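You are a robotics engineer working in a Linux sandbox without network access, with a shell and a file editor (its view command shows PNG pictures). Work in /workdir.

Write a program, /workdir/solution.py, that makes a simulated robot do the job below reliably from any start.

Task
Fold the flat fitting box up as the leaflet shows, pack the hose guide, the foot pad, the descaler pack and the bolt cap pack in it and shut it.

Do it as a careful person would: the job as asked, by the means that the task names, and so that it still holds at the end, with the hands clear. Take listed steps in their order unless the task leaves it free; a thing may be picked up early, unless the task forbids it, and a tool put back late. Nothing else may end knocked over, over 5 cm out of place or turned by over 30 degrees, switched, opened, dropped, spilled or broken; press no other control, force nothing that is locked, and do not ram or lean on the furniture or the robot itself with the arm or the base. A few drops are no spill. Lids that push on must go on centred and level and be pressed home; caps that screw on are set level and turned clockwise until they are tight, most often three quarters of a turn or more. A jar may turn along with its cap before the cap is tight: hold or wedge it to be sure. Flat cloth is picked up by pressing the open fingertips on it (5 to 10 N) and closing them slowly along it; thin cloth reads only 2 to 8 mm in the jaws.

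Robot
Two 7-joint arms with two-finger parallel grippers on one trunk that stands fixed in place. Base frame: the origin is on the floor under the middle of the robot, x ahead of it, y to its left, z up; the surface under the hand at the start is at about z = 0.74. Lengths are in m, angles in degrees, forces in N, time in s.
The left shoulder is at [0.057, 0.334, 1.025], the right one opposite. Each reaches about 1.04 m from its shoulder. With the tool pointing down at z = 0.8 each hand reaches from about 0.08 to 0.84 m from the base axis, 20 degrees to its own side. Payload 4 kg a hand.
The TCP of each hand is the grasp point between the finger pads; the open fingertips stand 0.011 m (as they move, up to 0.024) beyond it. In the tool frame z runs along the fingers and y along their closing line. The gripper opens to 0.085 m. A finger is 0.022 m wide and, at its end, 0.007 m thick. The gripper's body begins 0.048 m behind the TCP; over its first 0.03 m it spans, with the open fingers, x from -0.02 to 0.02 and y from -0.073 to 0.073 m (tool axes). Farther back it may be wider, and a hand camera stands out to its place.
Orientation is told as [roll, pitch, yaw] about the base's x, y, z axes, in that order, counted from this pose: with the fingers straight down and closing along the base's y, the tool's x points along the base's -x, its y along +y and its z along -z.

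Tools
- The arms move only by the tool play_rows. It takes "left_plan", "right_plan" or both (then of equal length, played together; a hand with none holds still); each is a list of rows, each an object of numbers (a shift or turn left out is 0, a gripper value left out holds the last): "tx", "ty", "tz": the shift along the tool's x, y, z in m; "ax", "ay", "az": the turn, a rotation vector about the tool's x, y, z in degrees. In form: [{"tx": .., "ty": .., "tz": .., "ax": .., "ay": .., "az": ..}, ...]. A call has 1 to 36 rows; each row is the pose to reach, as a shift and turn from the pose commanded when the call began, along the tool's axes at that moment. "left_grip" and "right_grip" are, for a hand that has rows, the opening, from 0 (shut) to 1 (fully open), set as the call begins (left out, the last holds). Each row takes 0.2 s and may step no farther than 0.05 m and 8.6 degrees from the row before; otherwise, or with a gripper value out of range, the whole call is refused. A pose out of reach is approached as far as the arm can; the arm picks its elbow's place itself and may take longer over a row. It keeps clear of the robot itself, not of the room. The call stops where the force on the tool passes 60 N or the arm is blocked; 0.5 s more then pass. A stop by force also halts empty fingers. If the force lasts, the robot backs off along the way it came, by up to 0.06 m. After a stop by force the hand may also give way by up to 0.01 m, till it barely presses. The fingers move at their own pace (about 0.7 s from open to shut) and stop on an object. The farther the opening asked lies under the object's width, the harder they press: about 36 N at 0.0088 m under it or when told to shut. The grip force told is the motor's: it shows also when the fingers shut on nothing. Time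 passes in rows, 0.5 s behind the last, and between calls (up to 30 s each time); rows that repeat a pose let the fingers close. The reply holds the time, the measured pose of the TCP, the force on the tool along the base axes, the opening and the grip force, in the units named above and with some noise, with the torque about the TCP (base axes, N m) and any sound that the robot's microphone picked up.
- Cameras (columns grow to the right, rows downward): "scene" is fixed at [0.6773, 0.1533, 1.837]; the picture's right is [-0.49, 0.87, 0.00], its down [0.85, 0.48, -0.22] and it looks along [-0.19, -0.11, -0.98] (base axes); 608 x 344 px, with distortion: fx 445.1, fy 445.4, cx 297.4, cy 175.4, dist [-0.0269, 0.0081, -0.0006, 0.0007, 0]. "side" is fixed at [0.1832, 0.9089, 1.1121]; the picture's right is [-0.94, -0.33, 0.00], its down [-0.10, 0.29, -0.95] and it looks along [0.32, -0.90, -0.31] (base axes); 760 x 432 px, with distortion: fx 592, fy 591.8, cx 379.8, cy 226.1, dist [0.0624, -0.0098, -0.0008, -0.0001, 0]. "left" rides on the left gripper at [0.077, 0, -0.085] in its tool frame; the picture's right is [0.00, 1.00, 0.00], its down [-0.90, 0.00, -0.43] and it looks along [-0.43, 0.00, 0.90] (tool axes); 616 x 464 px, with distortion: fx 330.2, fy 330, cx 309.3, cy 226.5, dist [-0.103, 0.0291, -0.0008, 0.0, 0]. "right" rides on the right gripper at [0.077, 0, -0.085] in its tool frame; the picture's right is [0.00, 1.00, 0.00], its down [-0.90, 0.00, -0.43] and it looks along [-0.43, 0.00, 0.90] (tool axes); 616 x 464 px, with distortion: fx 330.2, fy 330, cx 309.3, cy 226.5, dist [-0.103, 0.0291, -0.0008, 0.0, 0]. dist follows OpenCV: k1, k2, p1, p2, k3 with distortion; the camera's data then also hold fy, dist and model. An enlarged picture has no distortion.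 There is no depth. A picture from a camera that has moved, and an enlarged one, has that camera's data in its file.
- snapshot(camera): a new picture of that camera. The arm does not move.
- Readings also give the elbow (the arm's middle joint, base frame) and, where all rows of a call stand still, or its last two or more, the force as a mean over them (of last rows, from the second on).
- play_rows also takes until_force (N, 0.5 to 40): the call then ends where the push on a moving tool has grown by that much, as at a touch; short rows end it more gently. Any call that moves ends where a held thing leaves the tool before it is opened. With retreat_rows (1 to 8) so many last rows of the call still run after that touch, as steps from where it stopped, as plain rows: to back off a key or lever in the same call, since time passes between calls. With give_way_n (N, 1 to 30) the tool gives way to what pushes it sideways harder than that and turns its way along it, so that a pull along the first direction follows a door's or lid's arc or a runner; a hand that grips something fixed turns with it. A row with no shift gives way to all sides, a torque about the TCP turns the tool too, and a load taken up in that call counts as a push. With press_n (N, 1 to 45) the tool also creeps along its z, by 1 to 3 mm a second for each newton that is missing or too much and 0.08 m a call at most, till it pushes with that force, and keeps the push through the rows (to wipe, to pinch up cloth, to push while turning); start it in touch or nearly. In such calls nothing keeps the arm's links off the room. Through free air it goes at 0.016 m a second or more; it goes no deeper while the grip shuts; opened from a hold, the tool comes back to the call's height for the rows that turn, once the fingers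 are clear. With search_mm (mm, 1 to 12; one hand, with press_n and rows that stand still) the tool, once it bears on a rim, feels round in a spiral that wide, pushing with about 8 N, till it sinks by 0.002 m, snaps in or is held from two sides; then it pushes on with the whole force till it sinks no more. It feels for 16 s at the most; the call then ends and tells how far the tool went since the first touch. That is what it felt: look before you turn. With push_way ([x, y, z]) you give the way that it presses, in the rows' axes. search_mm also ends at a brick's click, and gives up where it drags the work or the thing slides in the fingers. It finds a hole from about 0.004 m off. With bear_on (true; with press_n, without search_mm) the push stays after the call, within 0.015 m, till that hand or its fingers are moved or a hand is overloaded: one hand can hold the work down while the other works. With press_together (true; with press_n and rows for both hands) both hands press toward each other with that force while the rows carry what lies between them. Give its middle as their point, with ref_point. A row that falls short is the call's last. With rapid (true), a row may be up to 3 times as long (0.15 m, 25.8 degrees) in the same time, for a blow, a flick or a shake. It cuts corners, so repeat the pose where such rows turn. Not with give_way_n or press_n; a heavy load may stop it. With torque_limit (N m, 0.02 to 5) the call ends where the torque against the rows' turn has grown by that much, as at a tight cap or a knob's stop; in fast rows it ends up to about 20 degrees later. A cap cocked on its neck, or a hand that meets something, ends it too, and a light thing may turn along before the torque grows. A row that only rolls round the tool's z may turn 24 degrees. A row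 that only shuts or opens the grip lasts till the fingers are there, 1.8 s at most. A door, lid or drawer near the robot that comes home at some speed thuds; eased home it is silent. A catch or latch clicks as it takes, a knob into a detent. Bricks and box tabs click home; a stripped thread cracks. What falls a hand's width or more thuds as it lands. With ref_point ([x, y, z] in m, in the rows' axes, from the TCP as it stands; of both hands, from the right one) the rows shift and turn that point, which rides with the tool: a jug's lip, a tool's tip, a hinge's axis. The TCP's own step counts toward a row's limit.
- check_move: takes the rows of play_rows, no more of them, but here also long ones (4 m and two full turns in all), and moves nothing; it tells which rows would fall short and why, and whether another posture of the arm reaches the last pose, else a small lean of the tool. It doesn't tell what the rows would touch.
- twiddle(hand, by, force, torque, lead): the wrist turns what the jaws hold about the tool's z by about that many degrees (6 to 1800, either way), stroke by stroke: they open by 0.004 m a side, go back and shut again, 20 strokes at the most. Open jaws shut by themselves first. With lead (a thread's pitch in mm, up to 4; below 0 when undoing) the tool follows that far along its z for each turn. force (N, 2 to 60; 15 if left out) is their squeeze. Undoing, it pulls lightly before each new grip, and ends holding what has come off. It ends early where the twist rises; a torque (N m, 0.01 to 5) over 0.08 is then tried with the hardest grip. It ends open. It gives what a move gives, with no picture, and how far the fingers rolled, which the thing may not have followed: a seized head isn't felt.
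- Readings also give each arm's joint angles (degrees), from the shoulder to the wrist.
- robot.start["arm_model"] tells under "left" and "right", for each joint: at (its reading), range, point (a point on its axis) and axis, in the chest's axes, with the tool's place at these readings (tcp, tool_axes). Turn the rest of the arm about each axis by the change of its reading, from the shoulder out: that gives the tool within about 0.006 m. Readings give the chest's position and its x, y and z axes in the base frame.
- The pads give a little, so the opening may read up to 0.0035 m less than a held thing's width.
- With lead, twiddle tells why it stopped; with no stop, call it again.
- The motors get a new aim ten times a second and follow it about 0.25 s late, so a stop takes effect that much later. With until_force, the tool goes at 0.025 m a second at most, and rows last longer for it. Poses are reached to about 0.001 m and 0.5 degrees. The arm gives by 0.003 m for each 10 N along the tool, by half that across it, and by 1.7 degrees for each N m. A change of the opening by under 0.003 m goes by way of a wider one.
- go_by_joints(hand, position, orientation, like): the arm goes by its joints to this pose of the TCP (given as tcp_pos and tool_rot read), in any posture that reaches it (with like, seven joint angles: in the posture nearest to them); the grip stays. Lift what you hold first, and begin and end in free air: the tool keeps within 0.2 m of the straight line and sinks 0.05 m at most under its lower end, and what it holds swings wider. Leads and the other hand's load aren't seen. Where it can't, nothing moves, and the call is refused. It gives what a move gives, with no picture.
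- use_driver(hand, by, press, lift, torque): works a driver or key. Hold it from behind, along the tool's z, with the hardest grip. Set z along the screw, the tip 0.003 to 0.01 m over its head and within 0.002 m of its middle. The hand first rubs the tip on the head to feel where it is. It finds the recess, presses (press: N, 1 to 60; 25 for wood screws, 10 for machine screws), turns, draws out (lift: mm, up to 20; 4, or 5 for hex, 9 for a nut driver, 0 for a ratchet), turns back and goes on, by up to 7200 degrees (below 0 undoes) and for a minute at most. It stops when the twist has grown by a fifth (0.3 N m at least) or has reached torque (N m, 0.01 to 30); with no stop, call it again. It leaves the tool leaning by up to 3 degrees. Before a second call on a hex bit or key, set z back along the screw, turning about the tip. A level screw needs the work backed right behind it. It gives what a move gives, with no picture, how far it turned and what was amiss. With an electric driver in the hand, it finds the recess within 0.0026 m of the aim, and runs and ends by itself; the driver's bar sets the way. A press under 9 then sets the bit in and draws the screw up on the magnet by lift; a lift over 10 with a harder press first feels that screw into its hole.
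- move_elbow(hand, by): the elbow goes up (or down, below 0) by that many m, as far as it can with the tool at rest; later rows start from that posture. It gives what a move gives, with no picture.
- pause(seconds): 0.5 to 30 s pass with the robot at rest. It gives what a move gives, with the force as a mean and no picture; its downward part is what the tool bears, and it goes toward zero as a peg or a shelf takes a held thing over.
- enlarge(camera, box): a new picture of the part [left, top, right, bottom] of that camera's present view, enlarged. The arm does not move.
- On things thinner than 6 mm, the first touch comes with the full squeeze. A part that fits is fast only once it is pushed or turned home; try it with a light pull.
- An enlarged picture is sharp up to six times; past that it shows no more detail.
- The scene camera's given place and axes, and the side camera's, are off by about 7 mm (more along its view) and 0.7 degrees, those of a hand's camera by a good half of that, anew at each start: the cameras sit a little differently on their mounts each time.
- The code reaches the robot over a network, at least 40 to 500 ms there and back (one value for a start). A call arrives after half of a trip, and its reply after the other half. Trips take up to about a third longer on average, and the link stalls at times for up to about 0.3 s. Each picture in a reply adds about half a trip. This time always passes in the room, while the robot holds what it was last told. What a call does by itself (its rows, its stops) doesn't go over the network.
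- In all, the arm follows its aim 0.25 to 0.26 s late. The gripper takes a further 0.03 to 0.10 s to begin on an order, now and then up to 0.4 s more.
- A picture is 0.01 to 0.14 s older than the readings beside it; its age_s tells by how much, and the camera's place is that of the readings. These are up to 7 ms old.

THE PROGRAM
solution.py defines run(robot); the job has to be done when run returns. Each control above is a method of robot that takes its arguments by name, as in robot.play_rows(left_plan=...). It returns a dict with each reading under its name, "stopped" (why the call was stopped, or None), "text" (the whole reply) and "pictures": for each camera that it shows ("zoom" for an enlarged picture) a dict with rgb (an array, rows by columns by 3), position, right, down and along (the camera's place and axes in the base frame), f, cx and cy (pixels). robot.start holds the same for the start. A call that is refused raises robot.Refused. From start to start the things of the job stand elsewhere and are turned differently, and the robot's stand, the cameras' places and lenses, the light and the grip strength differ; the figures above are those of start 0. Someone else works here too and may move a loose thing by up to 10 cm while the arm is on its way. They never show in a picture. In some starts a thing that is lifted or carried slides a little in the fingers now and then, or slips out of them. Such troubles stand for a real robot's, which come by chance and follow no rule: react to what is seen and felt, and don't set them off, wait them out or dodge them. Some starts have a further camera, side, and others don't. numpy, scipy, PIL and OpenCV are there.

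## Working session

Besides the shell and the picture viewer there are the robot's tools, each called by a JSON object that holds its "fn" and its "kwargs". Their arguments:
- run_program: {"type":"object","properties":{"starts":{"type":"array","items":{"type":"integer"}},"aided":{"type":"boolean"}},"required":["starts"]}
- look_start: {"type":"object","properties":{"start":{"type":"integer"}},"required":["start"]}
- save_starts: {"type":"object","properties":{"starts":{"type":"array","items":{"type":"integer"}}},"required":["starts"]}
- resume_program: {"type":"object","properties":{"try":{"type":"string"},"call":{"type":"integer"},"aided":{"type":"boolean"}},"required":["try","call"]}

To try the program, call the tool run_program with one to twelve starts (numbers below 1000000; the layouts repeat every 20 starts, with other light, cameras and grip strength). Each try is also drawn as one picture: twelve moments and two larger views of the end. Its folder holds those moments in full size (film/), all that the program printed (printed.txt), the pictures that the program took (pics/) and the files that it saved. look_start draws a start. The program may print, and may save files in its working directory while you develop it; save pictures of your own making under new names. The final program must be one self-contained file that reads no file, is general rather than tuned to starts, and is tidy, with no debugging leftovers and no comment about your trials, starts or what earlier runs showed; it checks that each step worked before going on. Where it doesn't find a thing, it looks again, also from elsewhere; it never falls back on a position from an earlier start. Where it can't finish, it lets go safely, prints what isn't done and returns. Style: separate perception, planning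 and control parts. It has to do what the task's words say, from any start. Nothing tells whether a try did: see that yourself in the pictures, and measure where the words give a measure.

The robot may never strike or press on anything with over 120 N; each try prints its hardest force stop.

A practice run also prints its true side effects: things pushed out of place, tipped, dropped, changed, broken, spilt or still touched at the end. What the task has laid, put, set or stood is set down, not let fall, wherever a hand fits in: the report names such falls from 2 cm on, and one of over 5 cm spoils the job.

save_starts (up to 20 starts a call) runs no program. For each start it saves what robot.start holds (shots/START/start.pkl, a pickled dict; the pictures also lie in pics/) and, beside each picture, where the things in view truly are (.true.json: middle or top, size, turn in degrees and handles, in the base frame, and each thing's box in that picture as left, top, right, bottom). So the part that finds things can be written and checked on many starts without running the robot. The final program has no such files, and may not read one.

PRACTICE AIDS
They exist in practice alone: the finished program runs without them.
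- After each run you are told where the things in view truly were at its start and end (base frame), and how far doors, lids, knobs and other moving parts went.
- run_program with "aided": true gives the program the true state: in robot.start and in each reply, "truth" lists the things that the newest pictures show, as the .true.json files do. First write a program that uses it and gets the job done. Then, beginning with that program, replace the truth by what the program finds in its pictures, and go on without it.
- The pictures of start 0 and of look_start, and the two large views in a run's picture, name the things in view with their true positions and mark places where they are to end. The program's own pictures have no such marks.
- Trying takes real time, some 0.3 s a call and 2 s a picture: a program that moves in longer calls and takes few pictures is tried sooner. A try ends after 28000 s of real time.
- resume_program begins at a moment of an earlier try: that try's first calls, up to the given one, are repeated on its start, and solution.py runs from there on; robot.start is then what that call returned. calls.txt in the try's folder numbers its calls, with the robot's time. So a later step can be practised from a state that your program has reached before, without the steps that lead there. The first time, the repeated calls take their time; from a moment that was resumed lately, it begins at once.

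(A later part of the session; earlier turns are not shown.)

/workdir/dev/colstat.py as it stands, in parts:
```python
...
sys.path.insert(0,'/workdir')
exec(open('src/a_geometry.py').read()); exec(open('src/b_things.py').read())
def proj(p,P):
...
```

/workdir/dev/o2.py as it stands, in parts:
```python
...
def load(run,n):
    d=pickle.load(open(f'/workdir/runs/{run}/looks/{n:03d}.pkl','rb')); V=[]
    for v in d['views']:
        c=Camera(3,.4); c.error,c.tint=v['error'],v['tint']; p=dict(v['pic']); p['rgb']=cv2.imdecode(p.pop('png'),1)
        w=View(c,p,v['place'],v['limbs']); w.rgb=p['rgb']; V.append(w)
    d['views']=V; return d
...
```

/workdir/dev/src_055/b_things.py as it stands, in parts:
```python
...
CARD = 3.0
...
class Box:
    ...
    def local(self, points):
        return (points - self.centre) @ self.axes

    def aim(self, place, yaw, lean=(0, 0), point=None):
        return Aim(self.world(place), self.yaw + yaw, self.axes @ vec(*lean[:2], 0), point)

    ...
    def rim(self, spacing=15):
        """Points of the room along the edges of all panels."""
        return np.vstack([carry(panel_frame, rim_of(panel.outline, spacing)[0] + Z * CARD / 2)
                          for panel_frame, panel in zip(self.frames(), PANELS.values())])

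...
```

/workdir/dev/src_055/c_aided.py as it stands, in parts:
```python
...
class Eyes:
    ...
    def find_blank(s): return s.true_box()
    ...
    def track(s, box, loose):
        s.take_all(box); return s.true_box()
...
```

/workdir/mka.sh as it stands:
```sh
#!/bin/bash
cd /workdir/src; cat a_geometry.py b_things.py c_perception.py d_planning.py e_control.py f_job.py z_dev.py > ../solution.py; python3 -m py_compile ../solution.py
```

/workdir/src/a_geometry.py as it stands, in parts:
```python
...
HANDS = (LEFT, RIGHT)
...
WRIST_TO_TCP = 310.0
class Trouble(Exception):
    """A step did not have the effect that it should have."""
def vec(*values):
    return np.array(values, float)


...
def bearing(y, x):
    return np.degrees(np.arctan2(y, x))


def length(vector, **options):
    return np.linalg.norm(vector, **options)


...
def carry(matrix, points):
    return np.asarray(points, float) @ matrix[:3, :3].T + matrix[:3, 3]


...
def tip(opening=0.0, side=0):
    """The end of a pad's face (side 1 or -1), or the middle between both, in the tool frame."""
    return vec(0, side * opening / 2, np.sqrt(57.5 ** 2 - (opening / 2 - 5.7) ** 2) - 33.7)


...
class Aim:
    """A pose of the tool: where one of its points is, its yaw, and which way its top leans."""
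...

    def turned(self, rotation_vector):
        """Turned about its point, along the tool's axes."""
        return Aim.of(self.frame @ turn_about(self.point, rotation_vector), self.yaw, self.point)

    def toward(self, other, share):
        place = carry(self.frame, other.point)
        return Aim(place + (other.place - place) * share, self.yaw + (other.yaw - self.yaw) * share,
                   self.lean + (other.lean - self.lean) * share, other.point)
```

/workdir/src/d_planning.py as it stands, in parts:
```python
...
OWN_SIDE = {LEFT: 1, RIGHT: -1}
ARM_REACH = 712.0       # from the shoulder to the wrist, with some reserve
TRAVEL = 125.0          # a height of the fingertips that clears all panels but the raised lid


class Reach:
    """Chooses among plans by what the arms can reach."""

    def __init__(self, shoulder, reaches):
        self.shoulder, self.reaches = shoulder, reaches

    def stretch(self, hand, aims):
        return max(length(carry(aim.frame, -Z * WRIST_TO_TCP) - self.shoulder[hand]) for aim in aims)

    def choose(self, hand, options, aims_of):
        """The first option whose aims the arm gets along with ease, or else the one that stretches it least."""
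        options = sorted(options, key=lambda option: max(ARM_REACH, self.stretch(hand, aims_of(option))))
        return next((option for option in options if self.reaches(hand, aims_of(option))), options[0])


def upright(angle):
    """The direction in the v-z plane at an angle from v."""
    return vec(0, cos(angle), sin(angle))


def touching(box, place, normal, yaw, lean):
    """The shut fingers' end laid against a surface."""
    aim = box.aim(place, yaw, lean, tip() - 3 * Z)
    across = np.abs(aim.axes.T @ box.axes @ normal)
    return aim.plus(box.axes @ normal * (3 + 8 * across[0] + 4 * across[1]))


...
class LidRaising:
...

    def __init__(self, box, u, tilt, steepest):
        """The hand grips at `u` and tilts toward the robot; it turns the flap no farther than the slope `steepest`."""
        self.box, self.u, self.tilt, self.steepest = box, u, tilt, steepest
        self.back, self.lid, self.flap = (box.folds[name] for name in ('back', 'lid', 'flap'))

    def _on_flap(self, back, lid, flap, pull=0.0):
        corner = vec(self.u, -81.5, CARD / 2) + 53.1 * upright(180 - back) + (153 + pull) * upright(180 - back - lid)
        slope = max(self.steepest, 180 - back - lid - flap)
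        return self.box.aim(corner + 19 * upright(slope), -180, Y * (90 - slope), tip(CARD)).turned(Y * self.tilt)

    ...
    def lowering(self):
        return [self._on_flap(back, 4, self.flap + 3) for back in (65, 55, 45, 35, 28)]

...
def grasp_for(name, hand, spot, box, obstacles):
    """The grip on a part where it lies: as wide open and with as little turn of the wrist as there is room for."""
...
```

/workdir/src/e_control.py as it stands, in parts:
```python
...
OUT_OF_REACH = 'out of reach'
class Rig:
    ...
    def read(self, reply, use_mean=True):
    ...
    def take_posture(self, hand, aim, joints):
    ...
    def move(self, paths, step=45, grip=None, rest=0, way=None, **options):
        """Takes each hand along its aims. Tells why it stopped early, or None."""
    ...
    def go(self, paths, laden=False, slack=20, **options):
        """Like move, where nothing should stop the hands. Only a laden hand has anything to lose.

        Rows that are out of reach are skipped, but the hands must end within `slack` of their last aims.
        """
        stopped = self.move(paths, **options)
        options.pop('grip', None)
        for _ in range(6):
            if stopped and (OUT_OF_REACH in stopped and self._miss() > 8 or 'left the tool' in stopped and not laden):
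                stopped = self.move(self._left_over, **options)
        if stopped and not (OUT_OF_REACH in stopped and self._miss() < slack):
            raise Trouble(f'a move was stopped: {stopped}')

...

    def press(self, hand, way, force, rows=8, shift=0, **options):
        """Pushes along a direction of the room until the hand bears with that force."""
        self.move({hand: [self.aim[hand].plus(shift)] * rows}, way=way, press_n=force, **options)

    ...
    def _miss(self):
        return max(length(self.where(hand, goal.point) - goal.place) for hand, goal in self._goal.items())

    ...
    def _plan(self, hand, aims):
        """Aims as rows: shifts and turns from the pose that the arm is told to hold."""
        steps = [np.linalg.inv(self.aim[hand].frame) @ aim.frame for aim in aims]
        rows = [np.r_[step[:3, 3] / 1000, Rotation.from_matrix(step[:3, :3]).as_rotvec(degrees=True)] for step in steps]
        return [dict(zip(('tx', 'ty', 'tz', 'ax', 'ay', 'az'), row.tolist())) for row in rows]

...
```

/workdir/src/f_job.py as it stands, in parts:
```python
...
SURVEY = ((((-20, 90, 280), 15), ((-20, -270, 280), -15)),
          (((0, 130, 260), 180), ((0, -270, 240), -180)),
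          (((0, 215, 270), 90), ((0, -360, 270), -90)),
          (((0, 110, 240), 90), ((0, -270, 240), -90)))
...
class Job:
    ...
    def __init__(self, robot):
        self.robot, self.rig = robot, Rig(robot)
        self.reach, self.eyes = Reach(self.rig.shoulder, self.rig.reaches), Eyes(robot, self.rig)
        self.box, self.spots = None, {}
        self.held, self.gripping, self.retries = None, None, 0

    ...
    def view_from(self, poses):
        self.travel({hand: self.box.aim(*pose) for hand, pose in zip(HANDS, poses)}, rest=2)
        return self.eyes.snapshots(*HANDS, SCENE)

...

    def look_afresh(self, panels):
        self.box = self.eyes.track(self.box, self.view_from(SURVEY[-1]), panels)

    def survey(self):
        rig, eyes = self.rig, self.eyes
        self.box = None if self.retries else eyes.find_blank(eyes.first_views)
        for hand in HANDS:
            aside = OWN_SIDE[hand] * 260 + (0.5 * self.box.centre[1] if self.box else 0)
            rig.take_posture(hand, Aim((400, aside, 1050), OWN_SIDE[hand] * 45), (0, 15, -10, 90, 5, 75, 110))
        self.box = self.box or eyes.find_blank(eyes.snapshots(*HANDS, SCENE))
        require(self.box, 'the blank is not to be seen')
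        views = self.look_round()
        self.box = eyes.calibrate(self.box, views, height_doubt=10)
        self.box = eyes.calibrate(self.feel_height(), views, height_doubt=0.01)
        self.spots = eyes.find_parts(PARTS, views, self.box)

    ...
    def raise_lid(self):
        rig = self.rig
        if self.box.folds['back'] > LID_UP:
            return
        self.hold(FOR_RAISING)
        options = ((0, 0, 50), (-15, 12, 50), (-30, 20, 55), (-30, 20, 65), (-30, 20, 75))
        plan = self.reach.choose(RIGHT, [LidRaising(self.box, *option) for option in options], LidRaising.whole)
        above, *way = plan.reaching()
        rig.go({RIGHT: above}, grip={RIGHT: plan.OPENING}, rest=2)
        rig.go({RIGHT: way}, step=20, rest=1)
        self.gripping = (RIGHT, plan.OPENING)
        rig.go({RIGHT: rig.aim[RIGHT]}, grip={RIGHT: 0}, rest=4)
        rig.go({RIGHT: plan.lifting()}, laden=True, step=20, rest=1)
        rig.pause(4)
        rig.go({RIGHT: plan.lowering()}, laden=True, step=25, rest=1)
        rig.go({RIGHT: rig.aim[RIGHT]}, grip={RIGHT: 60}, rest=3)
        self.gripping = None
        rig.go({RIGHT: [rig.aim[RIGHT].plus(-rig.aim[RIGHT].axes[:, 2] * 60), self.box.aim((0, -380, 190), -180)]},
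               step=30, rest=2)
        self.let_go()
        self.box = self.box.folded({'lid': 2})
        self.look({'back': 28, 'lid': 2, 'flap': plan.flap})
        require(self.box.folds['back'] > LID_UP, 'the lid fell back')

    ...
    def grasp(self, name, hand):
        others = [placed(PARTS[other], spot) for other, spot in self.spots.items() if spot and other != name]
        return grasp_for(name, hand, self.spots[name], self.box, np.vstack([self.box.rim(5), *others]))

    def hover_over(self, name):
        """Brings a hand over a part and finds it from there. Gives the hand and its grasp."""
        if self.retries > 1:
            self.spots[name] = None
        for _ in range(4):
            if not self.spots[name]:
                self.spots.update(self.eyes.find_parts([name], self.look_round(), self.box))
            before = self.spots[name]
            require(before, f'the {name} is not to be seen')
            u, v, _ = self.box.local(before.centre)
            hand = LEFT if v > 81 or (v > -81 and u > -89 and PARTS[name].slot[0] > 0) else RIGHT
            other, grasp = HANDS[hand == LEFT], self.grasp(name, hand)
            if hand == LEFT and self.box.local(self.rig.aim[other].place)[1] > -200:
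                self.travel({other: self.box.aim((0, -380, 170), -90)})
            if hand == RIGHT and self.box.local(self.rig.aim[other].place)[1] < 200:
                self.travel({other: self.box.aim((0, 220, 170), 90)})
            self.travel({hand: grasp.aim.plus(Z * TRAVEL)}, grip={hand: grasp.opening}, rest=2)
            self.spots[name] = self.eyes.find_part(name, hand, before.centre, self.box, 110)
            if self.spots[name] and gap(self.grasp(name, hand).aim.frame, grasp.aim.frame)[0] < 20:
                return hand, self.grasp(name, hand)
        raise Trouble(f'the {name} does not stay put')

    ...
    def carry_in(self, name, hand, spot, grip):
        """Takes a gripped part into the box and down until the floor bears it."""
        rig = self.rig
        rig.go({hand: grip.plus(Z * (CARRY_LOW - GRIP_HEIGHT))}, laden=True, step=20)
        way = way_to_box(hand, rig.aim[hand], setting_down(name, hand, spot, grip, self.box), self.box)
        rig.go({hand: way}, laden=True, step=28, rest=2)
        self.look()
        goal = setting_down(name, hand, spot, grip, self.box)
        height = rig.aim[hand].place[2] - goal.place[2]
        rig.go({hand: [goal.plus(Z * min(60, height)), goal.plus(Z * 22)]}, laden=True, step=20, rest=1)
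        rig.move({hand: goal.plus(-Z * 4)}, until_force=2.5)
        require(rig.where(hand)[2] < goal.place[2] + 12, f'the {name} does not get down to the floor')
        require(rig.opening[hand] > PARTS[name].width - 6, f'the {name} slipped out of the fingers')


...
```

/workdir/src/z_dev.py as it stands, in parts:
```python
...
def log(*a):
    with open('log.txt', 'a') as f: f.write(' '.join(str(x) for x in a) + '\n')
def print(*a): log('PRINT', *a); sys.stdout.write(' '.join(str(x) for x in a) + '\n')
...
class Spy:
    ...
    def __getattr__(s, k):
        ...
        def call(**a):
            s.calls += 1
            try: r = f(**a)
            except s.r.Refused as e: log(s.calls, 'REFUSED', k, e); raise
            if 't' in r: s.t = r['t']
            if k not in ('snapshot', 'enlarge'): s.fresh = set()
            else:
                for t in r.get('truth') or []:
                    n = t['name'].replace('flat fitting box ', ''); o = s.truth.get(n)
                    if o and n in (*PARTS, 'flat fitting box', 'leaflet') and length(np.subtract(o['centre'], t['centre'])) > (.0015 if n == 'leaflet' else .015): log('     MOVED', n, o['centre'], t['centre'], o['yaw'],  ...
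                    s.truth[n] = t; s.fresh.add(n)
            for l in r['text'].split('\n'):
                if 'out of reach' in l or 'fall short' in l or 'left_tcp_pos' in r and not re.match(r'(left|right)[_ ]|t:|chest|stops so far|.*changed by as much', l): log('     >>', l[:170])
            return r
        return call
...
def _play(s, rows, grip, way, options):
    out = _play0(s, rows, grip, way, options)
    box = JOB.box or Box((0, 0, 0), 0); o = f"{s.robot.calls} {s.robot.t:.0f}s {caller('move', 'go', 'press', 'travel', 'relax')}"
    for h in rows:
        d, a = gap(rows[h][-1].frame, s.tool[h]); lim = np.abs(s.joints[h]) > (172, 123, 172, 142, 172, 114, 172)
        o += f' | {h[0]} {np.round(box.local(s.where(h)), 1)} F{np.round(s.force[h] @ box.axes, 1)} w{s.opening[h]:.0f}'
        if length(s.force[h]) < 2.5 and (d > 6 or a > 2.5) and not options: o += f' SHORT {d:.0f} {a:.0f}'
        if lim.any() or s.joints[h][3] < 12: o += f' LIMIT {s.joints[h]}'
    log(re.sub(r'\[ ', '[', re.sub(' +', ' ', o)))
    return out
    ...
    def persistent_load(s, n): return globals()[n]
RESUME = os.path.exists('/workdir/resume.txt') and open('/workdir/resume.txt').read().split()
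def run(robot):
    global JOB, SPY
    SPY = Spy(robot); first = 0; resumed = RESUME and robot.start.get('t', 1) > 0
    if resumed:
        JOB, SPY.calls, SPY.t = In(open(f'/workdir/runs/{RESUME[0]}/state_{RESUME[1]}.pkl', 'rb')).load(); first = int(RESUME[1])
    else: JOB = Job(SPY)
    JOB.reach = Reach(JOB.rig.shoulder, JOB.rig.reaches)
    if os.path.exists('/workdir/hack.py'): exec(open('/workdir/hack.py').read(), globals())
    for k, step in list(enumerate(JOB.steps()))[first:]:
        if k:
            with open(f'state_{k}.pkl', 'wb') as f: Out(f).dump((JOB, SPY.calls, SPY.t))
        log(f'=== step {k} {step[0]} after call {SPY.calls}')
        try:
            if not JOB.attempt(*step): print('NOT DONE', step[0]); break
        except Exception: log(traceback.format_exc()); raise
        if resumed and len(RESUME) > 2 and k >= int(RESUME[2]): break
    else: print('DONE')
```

```bash
cd /workdir; cat > dev/t10.py <<'E'
import pickle, json, glob, numpy as np
np.set_printoptions(suppress=True, precision=0, linewidth=200)
for k in range(20):
    s = pickle.load(open(f'shots/{k}/start.pkl','rb')) if glob.glob(f'shots/{k}/start.pkl') else None
    T = {}
    for f in glob.glob(f'shots/{k}/pics/*.true.json'):
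        j = json.load(open(f)); j = j if isinstance(j, list) else j.get('things', j)
        for t in j: T[t['name']] = t
    if k == 0:
        m = s['arm_model']['left']; print(np.array(m['point'])*1000, m['range'], m['tcp']); print([ (n, T[n].get('centre'), T[n].get('size')) for n in T if 'flat' not in n])
    b = T['flat fitting box']; o = f"{k:2d} box {np.array(b['centre'][:2])*1000}"
    for n in ('hose guide','foot pad','descaler pack','bolt cap pack'):
        if n in T:
            c = np.array(T[n]['centre'][:2])*1000; d = min(np.hypot(*(c-(57,334))), np.hypot(*(c-(57,-334))))
            o += f' | {c} {d:.0f}'
    print(o)
E
python3 dev/t10.py
```

```text
[[  60.  330. -128.]
 [  57.  334.    0.]
 [ 144.  410.  176.]
 [ 233.  477.  354.]
 [ 388.  342.  321.]
 [ 469.  275.  303.]
 [ 469.  275.  136.]] [[-175.0, 175.0], [-126.0, 126.0], [-175.0, 175.0], [2.0, 145.0], [-175.0, 175.0], [-117.0, 117.0], [-175.0, 175.0]] [0.4687, 0.2751, -0.0066]
[('hose guide', [0.635, 0.36, 0.757], [0.066, 0.051, 0.017]), ('foot pad', [0.516, 0.437, 0.757], [0.048, 0.048, 0.017]), ('descaler pack', [0.615, -0.373, 0.757], [0.066, 0.042, 0.017]), ('bolt cap pack', [0.46, -0.355, 0.757], [0.052, 0.038, 0.017])]
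 0 box [544. 112.] | [635. 360.] 579 | [516. 437.] 470 | [ 615. -373.] 559 | [ 460. -355.] 404
 1 box [550.  99.] | [502. 372.] 447 | [685. 345.] 628 | [ 648. -285.] 593 | [ 471. -371.] 416
 2 box [592. 107.] | [739. 303.] 683 | [462. 362.] 406 | [ 683. -327.] 626 | [ 438. -365.] 382
 3 box [523. 104.] | [679. 402.] 626 | [547. 381.] 492 | [ 650. -330.] 593 | [ 408. -338.] 351
 4 box [451.   5.] | [605. 229.] 558 | [515. 376.] 460 | [ 319. -464.] 292 | [ 400. -381.] 346
 5 box [511. 103.] | [508. 345.] 451 | [415. 414.] 367 | [ 502. -377.] 447 | [ 614. -330.] 557
 6 box [450. 160.] | [291. 370.] 237 | [314. 452.] 283 | [ 479. -312.] 423 | [ 384. -223.] 345
 7 box [478.  92.] | [326. 360.] 270 | [511. 411.] 460 | [ 610. -343.] 553 | [ 342. -249.] 297
 8 box [489. -52.] | [595. 260.] 543 | [329. 188.] 309 | [ 662. -463.] 619 | [ 459. -496.] 433
 9 box [448. 146.] | [494. 427.] 447 | [576. 436.] 529 | [ 514. -287.] 459 | [ 318. -324.] 261
10 box [455. 208.] | [589. 426.] 540 | [471. 473.] 437 | [ 453. -174.] 427 | [ 584. -191.] 546
11 box [434. 205.] | [560. 542.] 544 | [286. 421.] 245 | [ 523. -242.] 475 | [ 296. -159.] 296
12 box [568.  71.] | [628. 332.] 571 | [501. 357.] 445 | [ 610. -316.] 553 | [ 456. -353.] 399
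13 box [441.  45.] | [554. 383.] 499 | [373. 391.] 321 | [ 310. -349.] 253 | [ 345. -449.] 310
14 box [497.  77.] | [567. 385.] 513 | [438. 336.] 381 | [ 645. -363.] 589 | [ 363. -319.] 306
15 box [422. 162.] | [380. 466.] 349 | [276. 444.] 245 | [ 587. -269.] 534 | [ 315. -248.] 272
16 box [432.  71.] | [565. 281.] 511 | [449. 412.] 400 | [ 463. -377.] 408 | [ 548. -314.] 491
17 box [487.  20.] | [524. 390.] 470 | [377. 323.] 320 | [ 587. -348.] 530 | [ 525. -479.] 490
18 box [440.  61.] | [409. 297.] 354 | [330. 402.] 281 | [ 417. -439.] 375 | [ 370. -353.] 314
19 box [463. 122.] | [553. 351.] 496 | [407. 431.] 363 | [ 579. -260.] 527 | [ 372. -268.] 322
```

View /workdir/runs/056_start111/film.png

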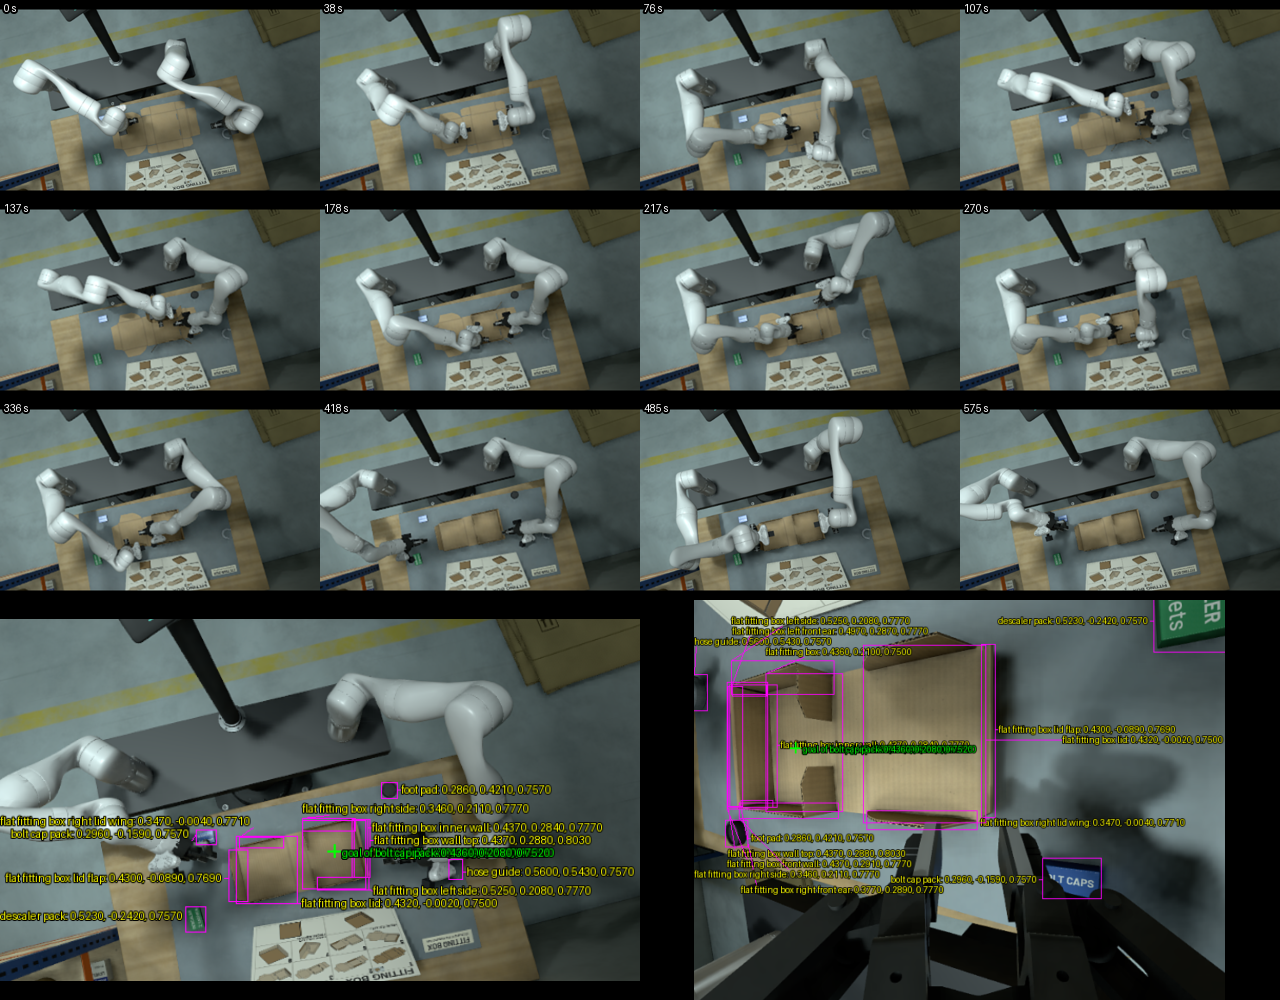

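```bash
cd /workdir; grep -B3 -A2 "was blocked" runs/056_start111/log.txt | cut -c1-200 | grep -v "out of reach" | head -30; cat > dev/fk.py <<'E'
import pickle, numpy as np
from scipy.spatial.transform import Rotation as R
S = pickle.load(open('/workdir/shots/0/start.pkl','rb'))
def fk(hand, q):
    m = S['arm_model'][hand]; T = np.eye(4); pts = []
    for at, p, a, v in zip(m['at'], m['point'], m['axis'], q):
        p = np.array(p)*1000; r = R.from_rotvec(np.array(a)/np.linalg.norm(a)*(v-at), degrees=True).as_matrix()
        pts.append(T[:3,:3]@p+T[:3,3]+(0,0,1025))
        M = np.eye(4); M[:3,:3]=r; M[:3,3]=p-r@p; T = T@M
    tool = np.eye(4); tool[:3,:3]=np.array(m['tool_axes']).T; tool[:3,3]=np.array(m['tcp'])*1000
    tool = T@tool; tool[2,3]+=1025
    return np.array(pts), tool
if __name__ == '__main__':
    import re, sys
    np.set_printoptions(suppress=True, precision=0)
    for l in open(sys.argv[1]):
        m = re.search(r'^(\d+).*\| r .*LIMIT \[([^\]]*)\]', l)
        if m:
            p, t = fk('right', list(map(float, m.group(2).split()))); print(m.group(1), 'elbow', p[3], 'wrist', p[5], t[:3,3])
E
python3 dev/fk.py runs/056_start111/log.txt | awk 'NR%4==1'
```

```text
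381 553s raise_lid:1456 | r [-30.7 -298.1 19. ] F[0.1 -0.2 0. ] w26 LIMIT [-25.1 82.9 -83.4 144.3 -53.3 -67.7 44.2]
382 555s raise_lid:1458 | r [-30.9 -298.2 19. ] F[-0.2 -2. -0.1] w3 LIMIT [-24.9 82.7 -83.3 144.3 -53.4 -67.8 44.1]
     >> the right upper arm leant on something, up to 29 N
     >> stopped in row 3 (right hand): the arm was blocked; the commanded pose is now the measured one
383 556s raise_lid:1459 | r [-29.1 -297. 36.6] F[-0.4 -0.5 -0.2] w3 SHORT 281 62
PRINT Trouble in "raise the lid": a move was stopped: stopped in row 3 (right hand): the arm was blocked; the commanded pose is now the measured one
     >> the right upper arm leant on something, up to 110 N
     >> hardest press of base, trunk or arm so far: 110 N
     >> stopped in row 1 (right hand): the arm was blocked (upper arm on something outside); the commanded pose is now the measured one
384 559s withdraw:1286 | r [-30.5 -298. 23.3] F[-0.2 0.5 -0.7] w3 LIMIT [-21.9 77.9 -83.4 142.1 -59.1 -67.2 44.2]
     >> the right upper arm leant on something, up to 92 N
--
386 563s withdraw:1291 | l [54. 73.1 58.4] F[-0. 0. 0.5] w0
     >> the right upper arm leant on something, up to 98 N
     >> hardest press of base, trunk or arm so far: 110 N
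     >> stopped in row 2 (right hand): the arm was blocked (upper arm on something outside); the commanded pose is now the measured one
387 564s withdraw:1293 | l [54.5 77. 61.1] F[0.1 0. 0.6] w0 SHORT 96 1
     >> the right upper arm leant on something, up to 88 N
--
388 565s withdraw:1291 | r [-30. -298.7 22.6] F[0.1 -0.1 -0.4] w26 LIMIT [-22. 77.9 -83.1 142.2 -58.8 -67.2 44.1]
     >> the right upper arm leant on something, up to 102 N
     >> hardest press of base, trunk or arm so far: 110 N
     >> stopped in row 2 (right hand): the arm was blocked (upper arm on something outside); the commanded pose is now the measured one
389 566s withdraw:1293 | r [-29.2 -300.8 23.6] F[1. 0.1 0.3] w26 SHORT 134 0 LIMIT [-22.1 77.5 -83.2 142.4 -58.9 -67.1 43.9]
     >> the right upper arm leant on something, up to 64 N
     >> hardest press of base, trunk or arm so far: 110 N
     >> stopped in row 2 (right hand): the arm was blocked (upper arm on something outside); the commanded pose is now the measured one
390 567s view_from:1211 | l [54.6 76.3 62. ] F[-0.5 -1. -0.1] w0 SHORT 192 97 | r [-30.6 -301.6 21.2] F[-0.3 -0.5 0.9] w26 SHORT 229 98 LIMIT [-22.1 77.4 -82.9 142.1 -59.6 -66.6 44.6]
PRINT Trouble in "raise the lid": a move was stopped: stopped in row 2 (right hand): the arm was blocked (upper arm on something outside); the commanded pose is now the measured one
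     >> the right upper arm leant on something, up to 47 N
257 elbow [ 298. -559. 1286.] wrist [ 275. -295. 1117.] [ 369. -142.  865.]
261 elbow [ 307. -567. 1270.] wrist [ 275. -294. 1117.] [ 370. -141.  865.]
265 elbow [ 352. -553. 1231.] wrist [ 276. -277. 1101.] [ 376. -129.  848.]
269 elbow [ 383. -544. 1189.] wrist [ 279. -266. 1084.] [ 381. -119.  831.]
275 elbow [ 447. -343. 1189.] wrist [ 428.  -59. 1324.] [ 429.  -58. 1014.]
297 elbow [ 308. -571. 1266.] wrist [ 276. -297. 1115.] [ 370. -141.  864.]
301 elbow [ 327. -566. 1250.] wrist [ 277. -289. 1110.] [ 373. -136.  858.]
305 elbow [ 364. -557. 1208.] wrist [ 279. -277. 1092.] [ 378. -126.  840.]
312 elbow [ 447. -344. 1189.] wrist [ 429.  -60. 1323.] [ 430.  -58. 1014.]
334 elbow [ 313. -566. 1265.] wrist [ 275. -292. 1114.] [ 370. -139.  863.]
338 elbow [ 329. -560. 1253.] wrist [ 275. -285. 1110.] [ 372. -134.  858.]
342 elbow [ 366. -550. 1213.] wrist [ 278. -273. 1093.] [ 378. -124.  840.]
348 elbow [ 349. -553. 1235.] wrist [ 275. -278. 1102.] [ 375. -130.  850.]
370 elbow [ 312. -564. 1269.] wrist [ 274. -291. 1116.] [ 370. -140.  863.]
374 elbow [ 313. -558. 1272.] wrist [ 273. -287. 1117.] [ 370. -139.  864.]
378 elbow [ 368. -550. 1209.] wrist [ 278. -273. 1092.] [ 378. -125.  839.]
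382 elbow [ 433. -515. 1085.] wrist [ 282. -244. 1037.] [391. -97. 787.]
389 elbow [ 435. -494. 1122.] wrist [ 285. -227. 1052.] [394. -98. 793.]
```

```bash
cd /workdir; ls shots/11/pics; python3 - <<'E'
import cv2, glob
ims=[]
for k in (11, 8, 10, 4, 15, 2):
    f = glob.glob(f'shots/{k}/pics/*scene.png')[0]; ims.append(cv2.resize(cv2.imread(f), (608,344)))
import numpy as np
cv2.imwrite('pics/m.png', np.vstack([np.hstack(ims[i:i+2]) for i in (0,2,4)]))
E
```

```text
000_left.json
000_left.png
000_left.true.json
000_right.json
000_right.png
000_right.true.json
000_scene.json
000_scene.png
000_scene.true.json
000_side.json
000_side.png
000_side.true.json
```

View /workdir/pics/m.png

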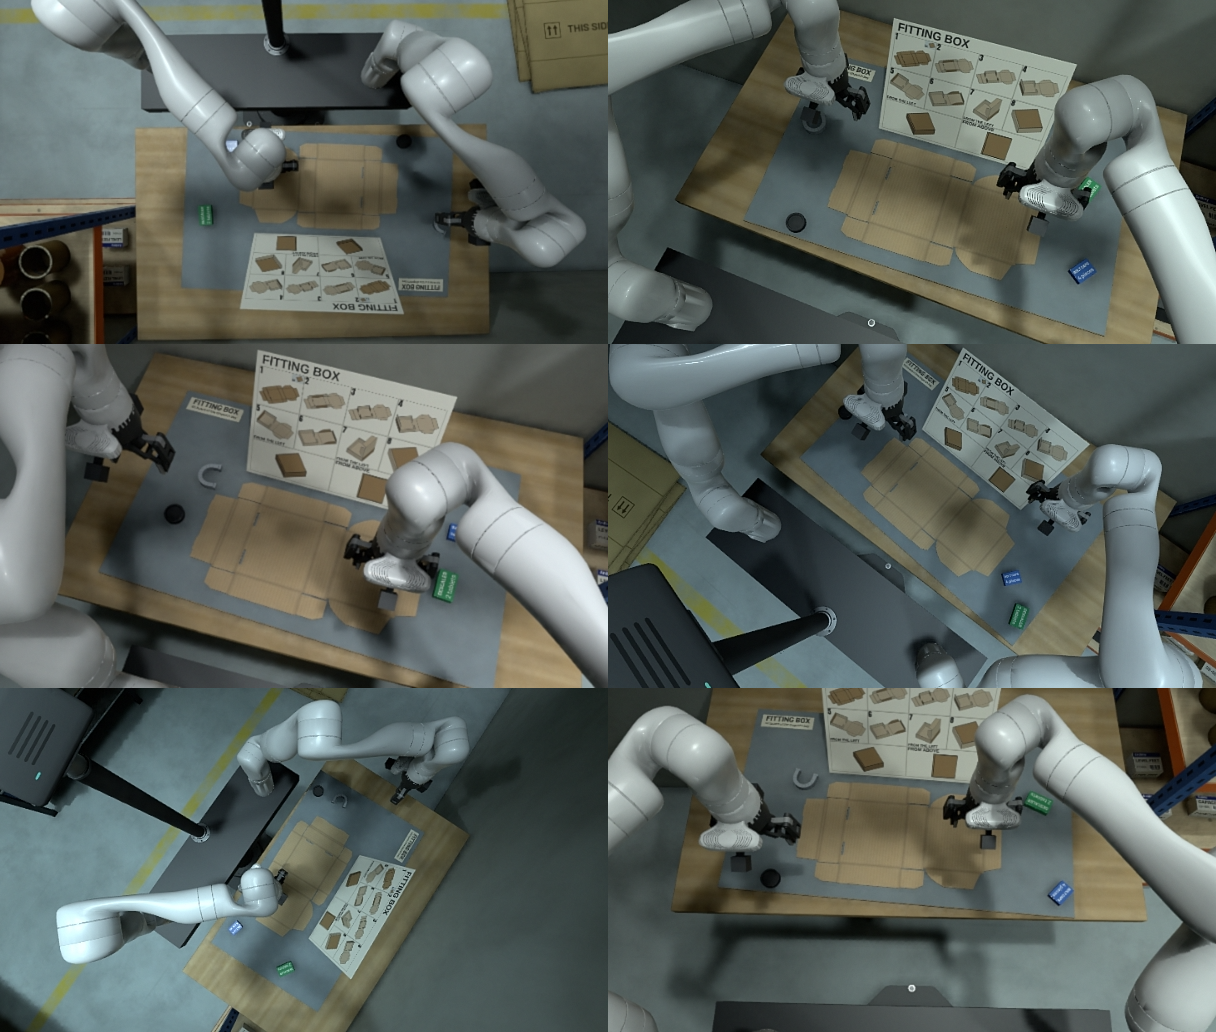

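```bash
cd /workdir; python3 - <<'E'
import re
def sub(f, a, b):
    s = open(f).read(); assert s.count(a) == 1, (f, a, s.count(a)); open(f, 'w').write(s.replace(a, b))
def between(f, a, b, new):
    s = open(f).read(); i = s.index(a); j = s.index(b, i); open(f, 'w').write(s[:i] + new + s[j:])
C='src/e_control.py'; P='src/d_planning.py'; J='src/f_job.py'; D='src/z_dev.py'
between(C, "        for _ in range(6):\n", "    def press(", '''        for _ in range(4):
            if stopped and (OUT_OF_REACH in stopped and self._miss() > 20 or 'left the tool' in stopped and not laden):
                stopped = self.move(self._left_over, **options)
        if stopped and not (OUT_OF_REACH in stopped and self._miss() <= slack):
            raise Trouble(f'a move was stopped: {stopped}')

    def shortfall(self, hand, aims):
        """By how much the arm would fall short on its way along these aims."""
        try:
            text = self.robot.check_move(**{f'{hand}_plan': self._plan(hand, aims)})['text']
        except self.robot.Refused:
            return np.inf
        return 1000 * sum(map(float, re.findall(r'short by ([\\d.]+) m', text))) + ('fall short' in text)

''')
between(P, "class Reach:", "def upright(", '''class Reach:
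    """Fits plans to what the arms can reach."""

    def __init__(self, shoulder, shortfall):
        self.shoulder, self.shortfall = shoulder, shortfall

    def _wrist(self, hand, aim):
        return carry(aim.frame, -Z * WRIST_TO_TCP) - self.shoulder[hand]

    def choose(self, hand, options, aims_of):
        """The first option whose aims the arm gets along with ease, or else the one that comes nearest."""
        def strain(option):
            aims = aims_of(option)
            return self.shortfall(hand, aims), max(ARM_STRETCHED, *(length(self._wrist(hand, aim)) for aim in aims))

        return min(options, key=strain)

    def eased(self, hand, aim):
        """The aim, leaning away from the shoulder if the wrist would come too near it."""
        *away, up = self._wrist(hand, aim)
        lack = max(0, np.sqrt(max(0, ARM_FOLDED ** 2 - up ** 2)) - length(away))
        lean = aim.lean + vec(*away, 0) / length(away) * bearing(lack, WRIST_TO_TCP)
        return Aim(aim.place + Z * lack / 12, aim.yaw, lean, aim.point)


''')
sub(P, "ARM_REACH = 712.0       # from the shoulder to the wrist, with some reserve\n", "ARM_FOLDED, ARM_STRETCHED = 255.0, 712.0    # from the shoulder to the wrist, with some reserve\n")
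sub(P, "TRAVEL = 125.0          # a height", "TRAVEL = 125.0      # a height")
sub(P, '''    def __init__(self, box, u, tilt, steepest):
        """The hand grips at `u` and tilts toward the robot; it turns the flap no farther than the slope `steepest`."""
        self.box, self.u, self.tilt, self.steepest = box, u, tilt, steepest
''', '''    def __init__(self, box, u, most_lean):
        self.box, self.u, self.most_lean = box, u, most_lean
''')
sub(P, "slope = max(self.steepest, 180 - back - lid - flap)", "slope = max(90 - self.most_lean, 180 - back - lid - flap)")
sub(P, "tip(CARD)).turned(Y * self.tilt)", "tip(CARD))")
sub(P, "return [self._on_flap(back, 4, self.flap + 3) for back in (65, 55, 45, 35, 28)]", "return [self._on_flap(back, 4, self.flap + 12) for back in (65, 55, 45, 35, 28)]")
between('src/a_geometry.py', "    def turned(", "    def toward(", "")
sub(J, "self.rig.reaches", "self.rig.shortfall"); sub(D, "JOB.rig.reaches", "JOB.rig.shortfall")
sub(J, "((0, 0, 50), (-15, 12, 50), (-30, 20, 55), (-30, 20, 65), (-30, 20, 75))", "((0, 28), (-20, 28), (-40, 22), (-40, 12))")
sub(J, '''    def look_afresh(self, panels):
        self.box = self.eyes.track(self.box, self.view_from(SURVEY[-1]), panels)
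''', '''    def look_afresh(self, panels):
        views = self.view_from(SURVEY[-1])
        self.raise_elbows(hand for hand in HANDS if self.rig.joints[hand][5] < 10)
        self.box = self.eyes.track(self.box, views, panels)

    def raise_elbows(self, hands):
        """Gives arms the posture that they work in: the elbow up, the wrist bent down."""
        for hand in hands:
            aside = OWN_SIDE[hand] * 260 + (0.5 * self.box.centre[1] if self.box else 0)
            self.rig.take_posture(hand, Aim((400, aside, 1050), OWN_SIDE[hand] * 45), (0, 15, -10, 90, 5, 75, 110))
''')
sub(J, '''        rig, eyes = self.rig, self.eyes
        self.box = None if self.retries else eyes.find_blank(eyes.first_views)
        for hand in HANDS:
            aside = OWN_SIDE[hand] * 260 + (0.5 * self.box.centre[1] if self.box else 0)
            rig.take_posture(hand, Aim((400, aside, 1050), OWN_SIDE[hand] * 45), (0, 15, -10, 90, 5, 75, 110))
''', '''        eyes = self.eyes
        self.box = None if self.retries else eyes.find_blank(eyes.first_views)
        self.raise_elbows(HANDS)
''')
sub(J, "        return grasp_for(name, hand, self.spots[name], self.box, np.vstack([self.box.rim(5), *others]))\n",
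"""        grasp = grasp_for(name, hand, self.spots[name], self.box, np.vstack([self.box.rim(5), *others]))
        return grasp._replace(aim=self.reach.eased(hand, grasp.aim))
""")
sub(J, "rig.go({hand: way}, laden=True, step=28, rest=2)", "rig.go({hand: [self.reach.eased(hand, aim) for aim in way]}, laden=True, step=28, rest=2)")
sub(D, "        if lim.any() or s.joints[h][3] < 12: o += f' LIMIT {s.joints[h]}'\n", """        if lim.any() or s.joints[h][3] < 12 or s.joints[h][5] < 5: o += f' LIMIT {s.joints[h]}'
        e = box.local(s.elbow[h])
        if JOB.box and (e[1] < -640 and e[0] > -220 or s.elbow[h][2] < 1150): o += f' ELBOW {np.round(e)}'
""")
sub(D, "if 'out of reach' in l or 'fall short' in l or", "if 'out of reach' in l or")
sub(D, "log('     >>', l[:170])", "log('     >>', l[:170])\n            if k == 'check_move' and 'short' in r['text']: log('     CHECK', r['text'][:150])")
E
grep -n "ARM_REACH" src/*.py | grep -v c_aided; ./mka.sh; echo "056_start111 11" > resume.txt
```

```text
(no output)
```

{"fn": "resume_program", "kwargs": {"try": "056_start111", "call": 239, "aided": true}}

```text
start 111: the program crashed; ended at 409 s after 0 calls; force stops 0; side effects: fitbox lid is still touched; picture: runs/057_start111/film.png
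truly, at the start (base frame, m): flat fitting box middle [0.434, 0.205, 0.75], turned 177.0 degrees; hose guide middle [0.56, 0.542, 0.757], turned 155.0 degrees; flat fitting box inside top [0.434, 0.203, 0.752], turned 177.0 degrees; foot pad middle [0.286, 0.421, 0.757], turned -130.0 degrees; descaler pack middle [0.523, -0.242, 0.757], turned -177.0 degrees; bolt cap pack middle [0.296, -0.159, 0.757], turned -91.0 degrees; flat fitting box lid middle [0.423, -0.006, 0.75], turned to 0.0 degrees (shut 90.0, open 0.0); flat fitting box right lid wing middle [0.318, -0.004, 0.75], turned to 0.0 degrees (shut 90.0, open 0.0); flat fitting box lid flap middle [0.418, -0.104, 0.75], turned to 0.0 degrees (shut 90.0, open 0.0); flat fitting box back wall middle [0.429, 0.097, 0.75], turned to -0.0 degrees (shut 90.0, open 0.0); flat fitting box right back ear middle [0.313, 0.103, 0.75], turned to 0.0 degrees (shut 90.0, open 0.0); flat fitting box left lid wing middle [0.528, -0.015, 0.75], turned to 0.0 degrees (shut 90.0, open 0.0); flat fitting box left back ear middle [0.544, 0.092, 0.75], turned to 0.0 degrees (shut 90.0, open 0.0); flat fitting box inner wall middle [0.443, 0.372, 0.75], turned to -0.0 degrees (shut 90.0, open 0.0); fitting box kit board middle [0.521, 0.132, 0.744], turned -93.0 degrees; flat fitting box wall top middle [0.441, 0.343, 0.75], turned to -0.0 degrees (shut 90.0, open 0.0)
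truly, at the end (base frame, m): flat fitting box middle [0.437, 0.21, 0.75], turned 179.0 degrees; hose guide middle [0.56, 0.543, 0.757], turned 155.0 degrees; flat fitting box inside top [0.437, 0.208, 0.752], turned 179.0 degrees; foot pad middle [0.286, 0.421, 0.757], turned -130.0 degrees; descaler pack middle [0.523, -0.242, 0.757], turned -177.0 degrees; bolt cap pack middle [0.296, -0.159, 0.757], turned -91.0 degrees; flat fitting box back wall middle [0.435, 0.102, 0.75], turned to -0.2 degrees (shut 90.0, open 0.0); flat fitting box lid middle [0.432, -0.001, 0.75], turned to 0.2 degrees (shut 90.0, open 0.0); flat fitting box left back ear middle [0.496, 0.131, 0.778], turned to 91.6 degrees (shut 90.0, open 0.0); flat fitting box right back ear middle [0.375, 0.135, 0.778], turned to 92.6 degrees (shut 90.0, open 0.0); flat fitting box left lid wing middle [0.517, -0.006, 0.771], turned to 90.7 degrees (shut 90.0, open 0.0); flat fitting box right lid wing middle [0.348, -0.003, 0.771], turned to 89.8 degrees (shut 90.0, open 0.0); fitting box kit board middle [0.521, 0.132, 0.744], turned -93.0 degrees; flat fitting box lid flap middle [0.431, -0.089, 0.769], turned to 59.1 degrees (shut 90.0, open 0.0); flat fitting box left side middle [0.527, 0.208, 0.777], turned to 88.8 degrees (shut 90.0, open 0.0); flat fitting box right side middle [0.347, 0.212, 0.777], turned to 88.8 degrees (shut 90.0, open 0.0)
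truly, parts that move: flat fitting box lid turns from 90 (shut) to 0 (open) degrees: 0 at the start, -0.2 to 0.2 on the way, 0.2 at the end; flat fitting box right lid wing turns from 90 (shut) to 0 (open) degrees: 0 at the start, 0 to 154.9 on the way, 89.8 at the end; flat fitting box lid flap turns from 90 (shut) to 0 (open) degrees: 0 at the start, 0 to 103.6 on the way, 59.1 at the end; flat fitting box back wall turns from 90 (shut) to 0 (open) degrees: -0 at the start, -0.2 to 0.4 on the way, -0.2 at the end; flat fitting box right back ear turns from 90 (shut) to 0 (open) degrees: 0 at the start, 0 to 92.7 on the way, 92.6 at the end; flat fitting box left lid wing turns from 90 (shut) to 0 (open) degrees: 0 at the start, 0 to 157.1 on the way, 90.7 at the end; flat fitting box left back ear turns from 90 (shut) to 0 (open) degrees: 0 at the start, 0 to 91.8 on the way, 91.6 at the end; flat fitting box inner wall turns from 90 (shut) to 0 (open) degrees: -0 at the start, -0 to 126.9 on the way, 99.6 at the end
Traceback (most recent call last):
  File "solution.py", line 1689, in run
    JOB, SPY.calls, SPY.t = In(open(f'/workdir/runs/{RESUME[0]}/state_{RESUME[1]}.pkl', 'rb')).load(); first = int(RESUME[1])
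                            ~~~~~~~~~~~~~~~~~~~~~~~~~~~~~~~~~~~~~~~~~~~~~~~~~~~~~~~~~~~~~~~~~~~~~~~^^
AttributeError: 'Rig' object has no attribute 'reaches'
```

```bash
cd /workdir; sed -i 's/^RESUME = os.path/Rig.reaches = Rig.shortfall\nRESUME = os.path/' src/z_dev.py; ./mka.sh
```

```text
(no output)
```

{"fn": "resume_program", "kwargs": {"try": "056_start111", "call": 239, "aided": true}}

```text
start 111: the program ran to its end; ended at 603 s after 137 calls; force stops 0; side effects: none; picture: runs/058_start111/film.png
truly, at the start (base frame, m): flat fitting box middle [0.434, 0.205, 0.75], turned 177.0 degrees; hose guide middle [0.56, 0.542, 0.757], turned 155.0 degrees; flat fitting box inside top [0.434, 0.203, 0.752], turned 177.0 degrees; foot pad middle [0.286, 0.421, 0.757], turned -130.0 degrees; descaler pack middle [0.523, -0.242, 0.757], turned -177.0 degrees; bolt cap pack middle [0.296, -0.159, 0.757], turned -91.0 degrees; flat fitting box lid middle [0.423, -0.006, 0.75], turned to 0.0 degrees (shut 90.0, open 0.0); flat fitting box right lid wing middle [0.318, -0.004, 0.75], turned to 0.0 degrees (shut 90.0, open 0.0); flat fitting box lid flap middle [0.418, -0.104, 0.75], turned to 0.0 degrees (shut 90.0, open 0.0); flat fitting box back wall middle [0.429, 0.097, 0.75], turned to -0.0 degrees (shut 90.0, open 0.0); flat fitting box right back ear middle [0.313, 0.103, 0.75], turned to 0.0 degrees (shut 90.0, open 0.0); flat fitting box left lid wing middle [0.528, -0.015, 0.75], turned to 0.0 degrees (shut 90.0, open 0.0); flat fitting box left back ear middle [0.544, 0.092, 0.75], turned to 0.0 degrees (shut 90.0, open 0.0); flat fitting box inner wall middle [0.443, 0.372, 0.75], turned to -0.0 degrees (shut 90.0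, open 0.0); fitting box kit board middle [0.521, 0.132, 0.744], turned -93.0 degrees; flat fitting box wall top middle [0.441, 0.343, 0.75], turned to -0.0 degrees (shut 90.0, open 0.0)
truly, at the end (base frame, m): flat fitting box middle [0.435, 0.211, 0.75], turned 179.0 degrees; hose guide middle [0.463, 0.244, 0.76], turned 179.0 degrees; foot pad middle [0.467, 0.18, 0.76], turned -145.0 degrees; descaler pack middle [0.4, 0.182, 0.76], turned -91.0 degrees; bolt cap pack middle [0.397, 0.245, 0.76], turned -91.0 degrees; flat fitting box wall top middle [0.437, 0.29, 0.804], turned to 80.9 degrees (shut 90.0, open 0.0); flat fitting box back wall middle [0.433, 0.128, 0.777], turned to 87.6 degrees (shut 90.0, open 0.0); flat fitting box front wall middle [0.437, 0.293, 0.777], turned to 89.5 degrees (shut 90.0, open 0.0); flat fitting box inner wall middle [0.437, 0.286, 0.778], turned to 98.2 degrees (shut 90.0, open 0.0); flat fitting box lid flap middle [0.436, 0.281, 0.782], turned to 87.4 degrees (shut 90.0, open 0.0); flat fitting box left back ear middle [0.493, 0.132, 0.777], turned to 89.7 degrees (shut 90.0, open 0.0); flat fitting box right back ear middle [0.373, 0.134, 0.777], turned to 89.7 degrees (shut 90.0, open 0.0); flat fitting box left front ear middle [0.497, 0.288, 0.777], turned to 89.6 degrees (shut 90.0, open 0.0); flat fitting box lid middle [0.435, 0.204, 0.804], turned to 92.3 degrees (shut 90.0, open 0.0); fitting box kit board middle [0.521, 0.132, 0.744], turned -93.0 degrees; flat fitting box left lid wing middle [0.52, 0.206, 0.783], turned to 89.3 degrees (shut 90.0, open 0.0)
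truly, parts that move: flat fitting box lid turns from 90 (shut) to 0 (open) degrees: 0 at the start, -0.5 to 92.3 on the way, 92.3 at the end; flat fitting box right lid wing turns from 90 (shut) to 0 (open) degrees: 0 at the start, 0 to 89.8 on the way, 89.2 at the end; flat fitting box lid flap turns from 90 (shut) to 0 (open) degrees: 0 at the start, 0 to 102.8 on the way, 87.4 at the end; flat fitting box back wall turns from 90 (shut) to 0 (open) degrees: -0 at the start, -0.2 to 90.5 on the way, 87.6 at the end; flat fitting box right back ear turns from 90 (shut) to 0 (open) degrees: 0 at the start, 0 to 92.6 on the way, 89.7 at the end; flat fitting box left lid wing turns from 90 (shut) to 0 (open) degrees: 0 at the start, 0 to 90.7 on the way, 89.3 at the end; flat fitting box left back ear turns from 90 (shut) to 0 (open) degrees: 0 at the start, 0 to 91.6 on the way, 89.7 at the end; flat fitting box inner wall turns from 90 (shut) to 0 (open) degrees: -0 at the start, -0 to 99.8 on the way, 98.2 at the end
DONE
```

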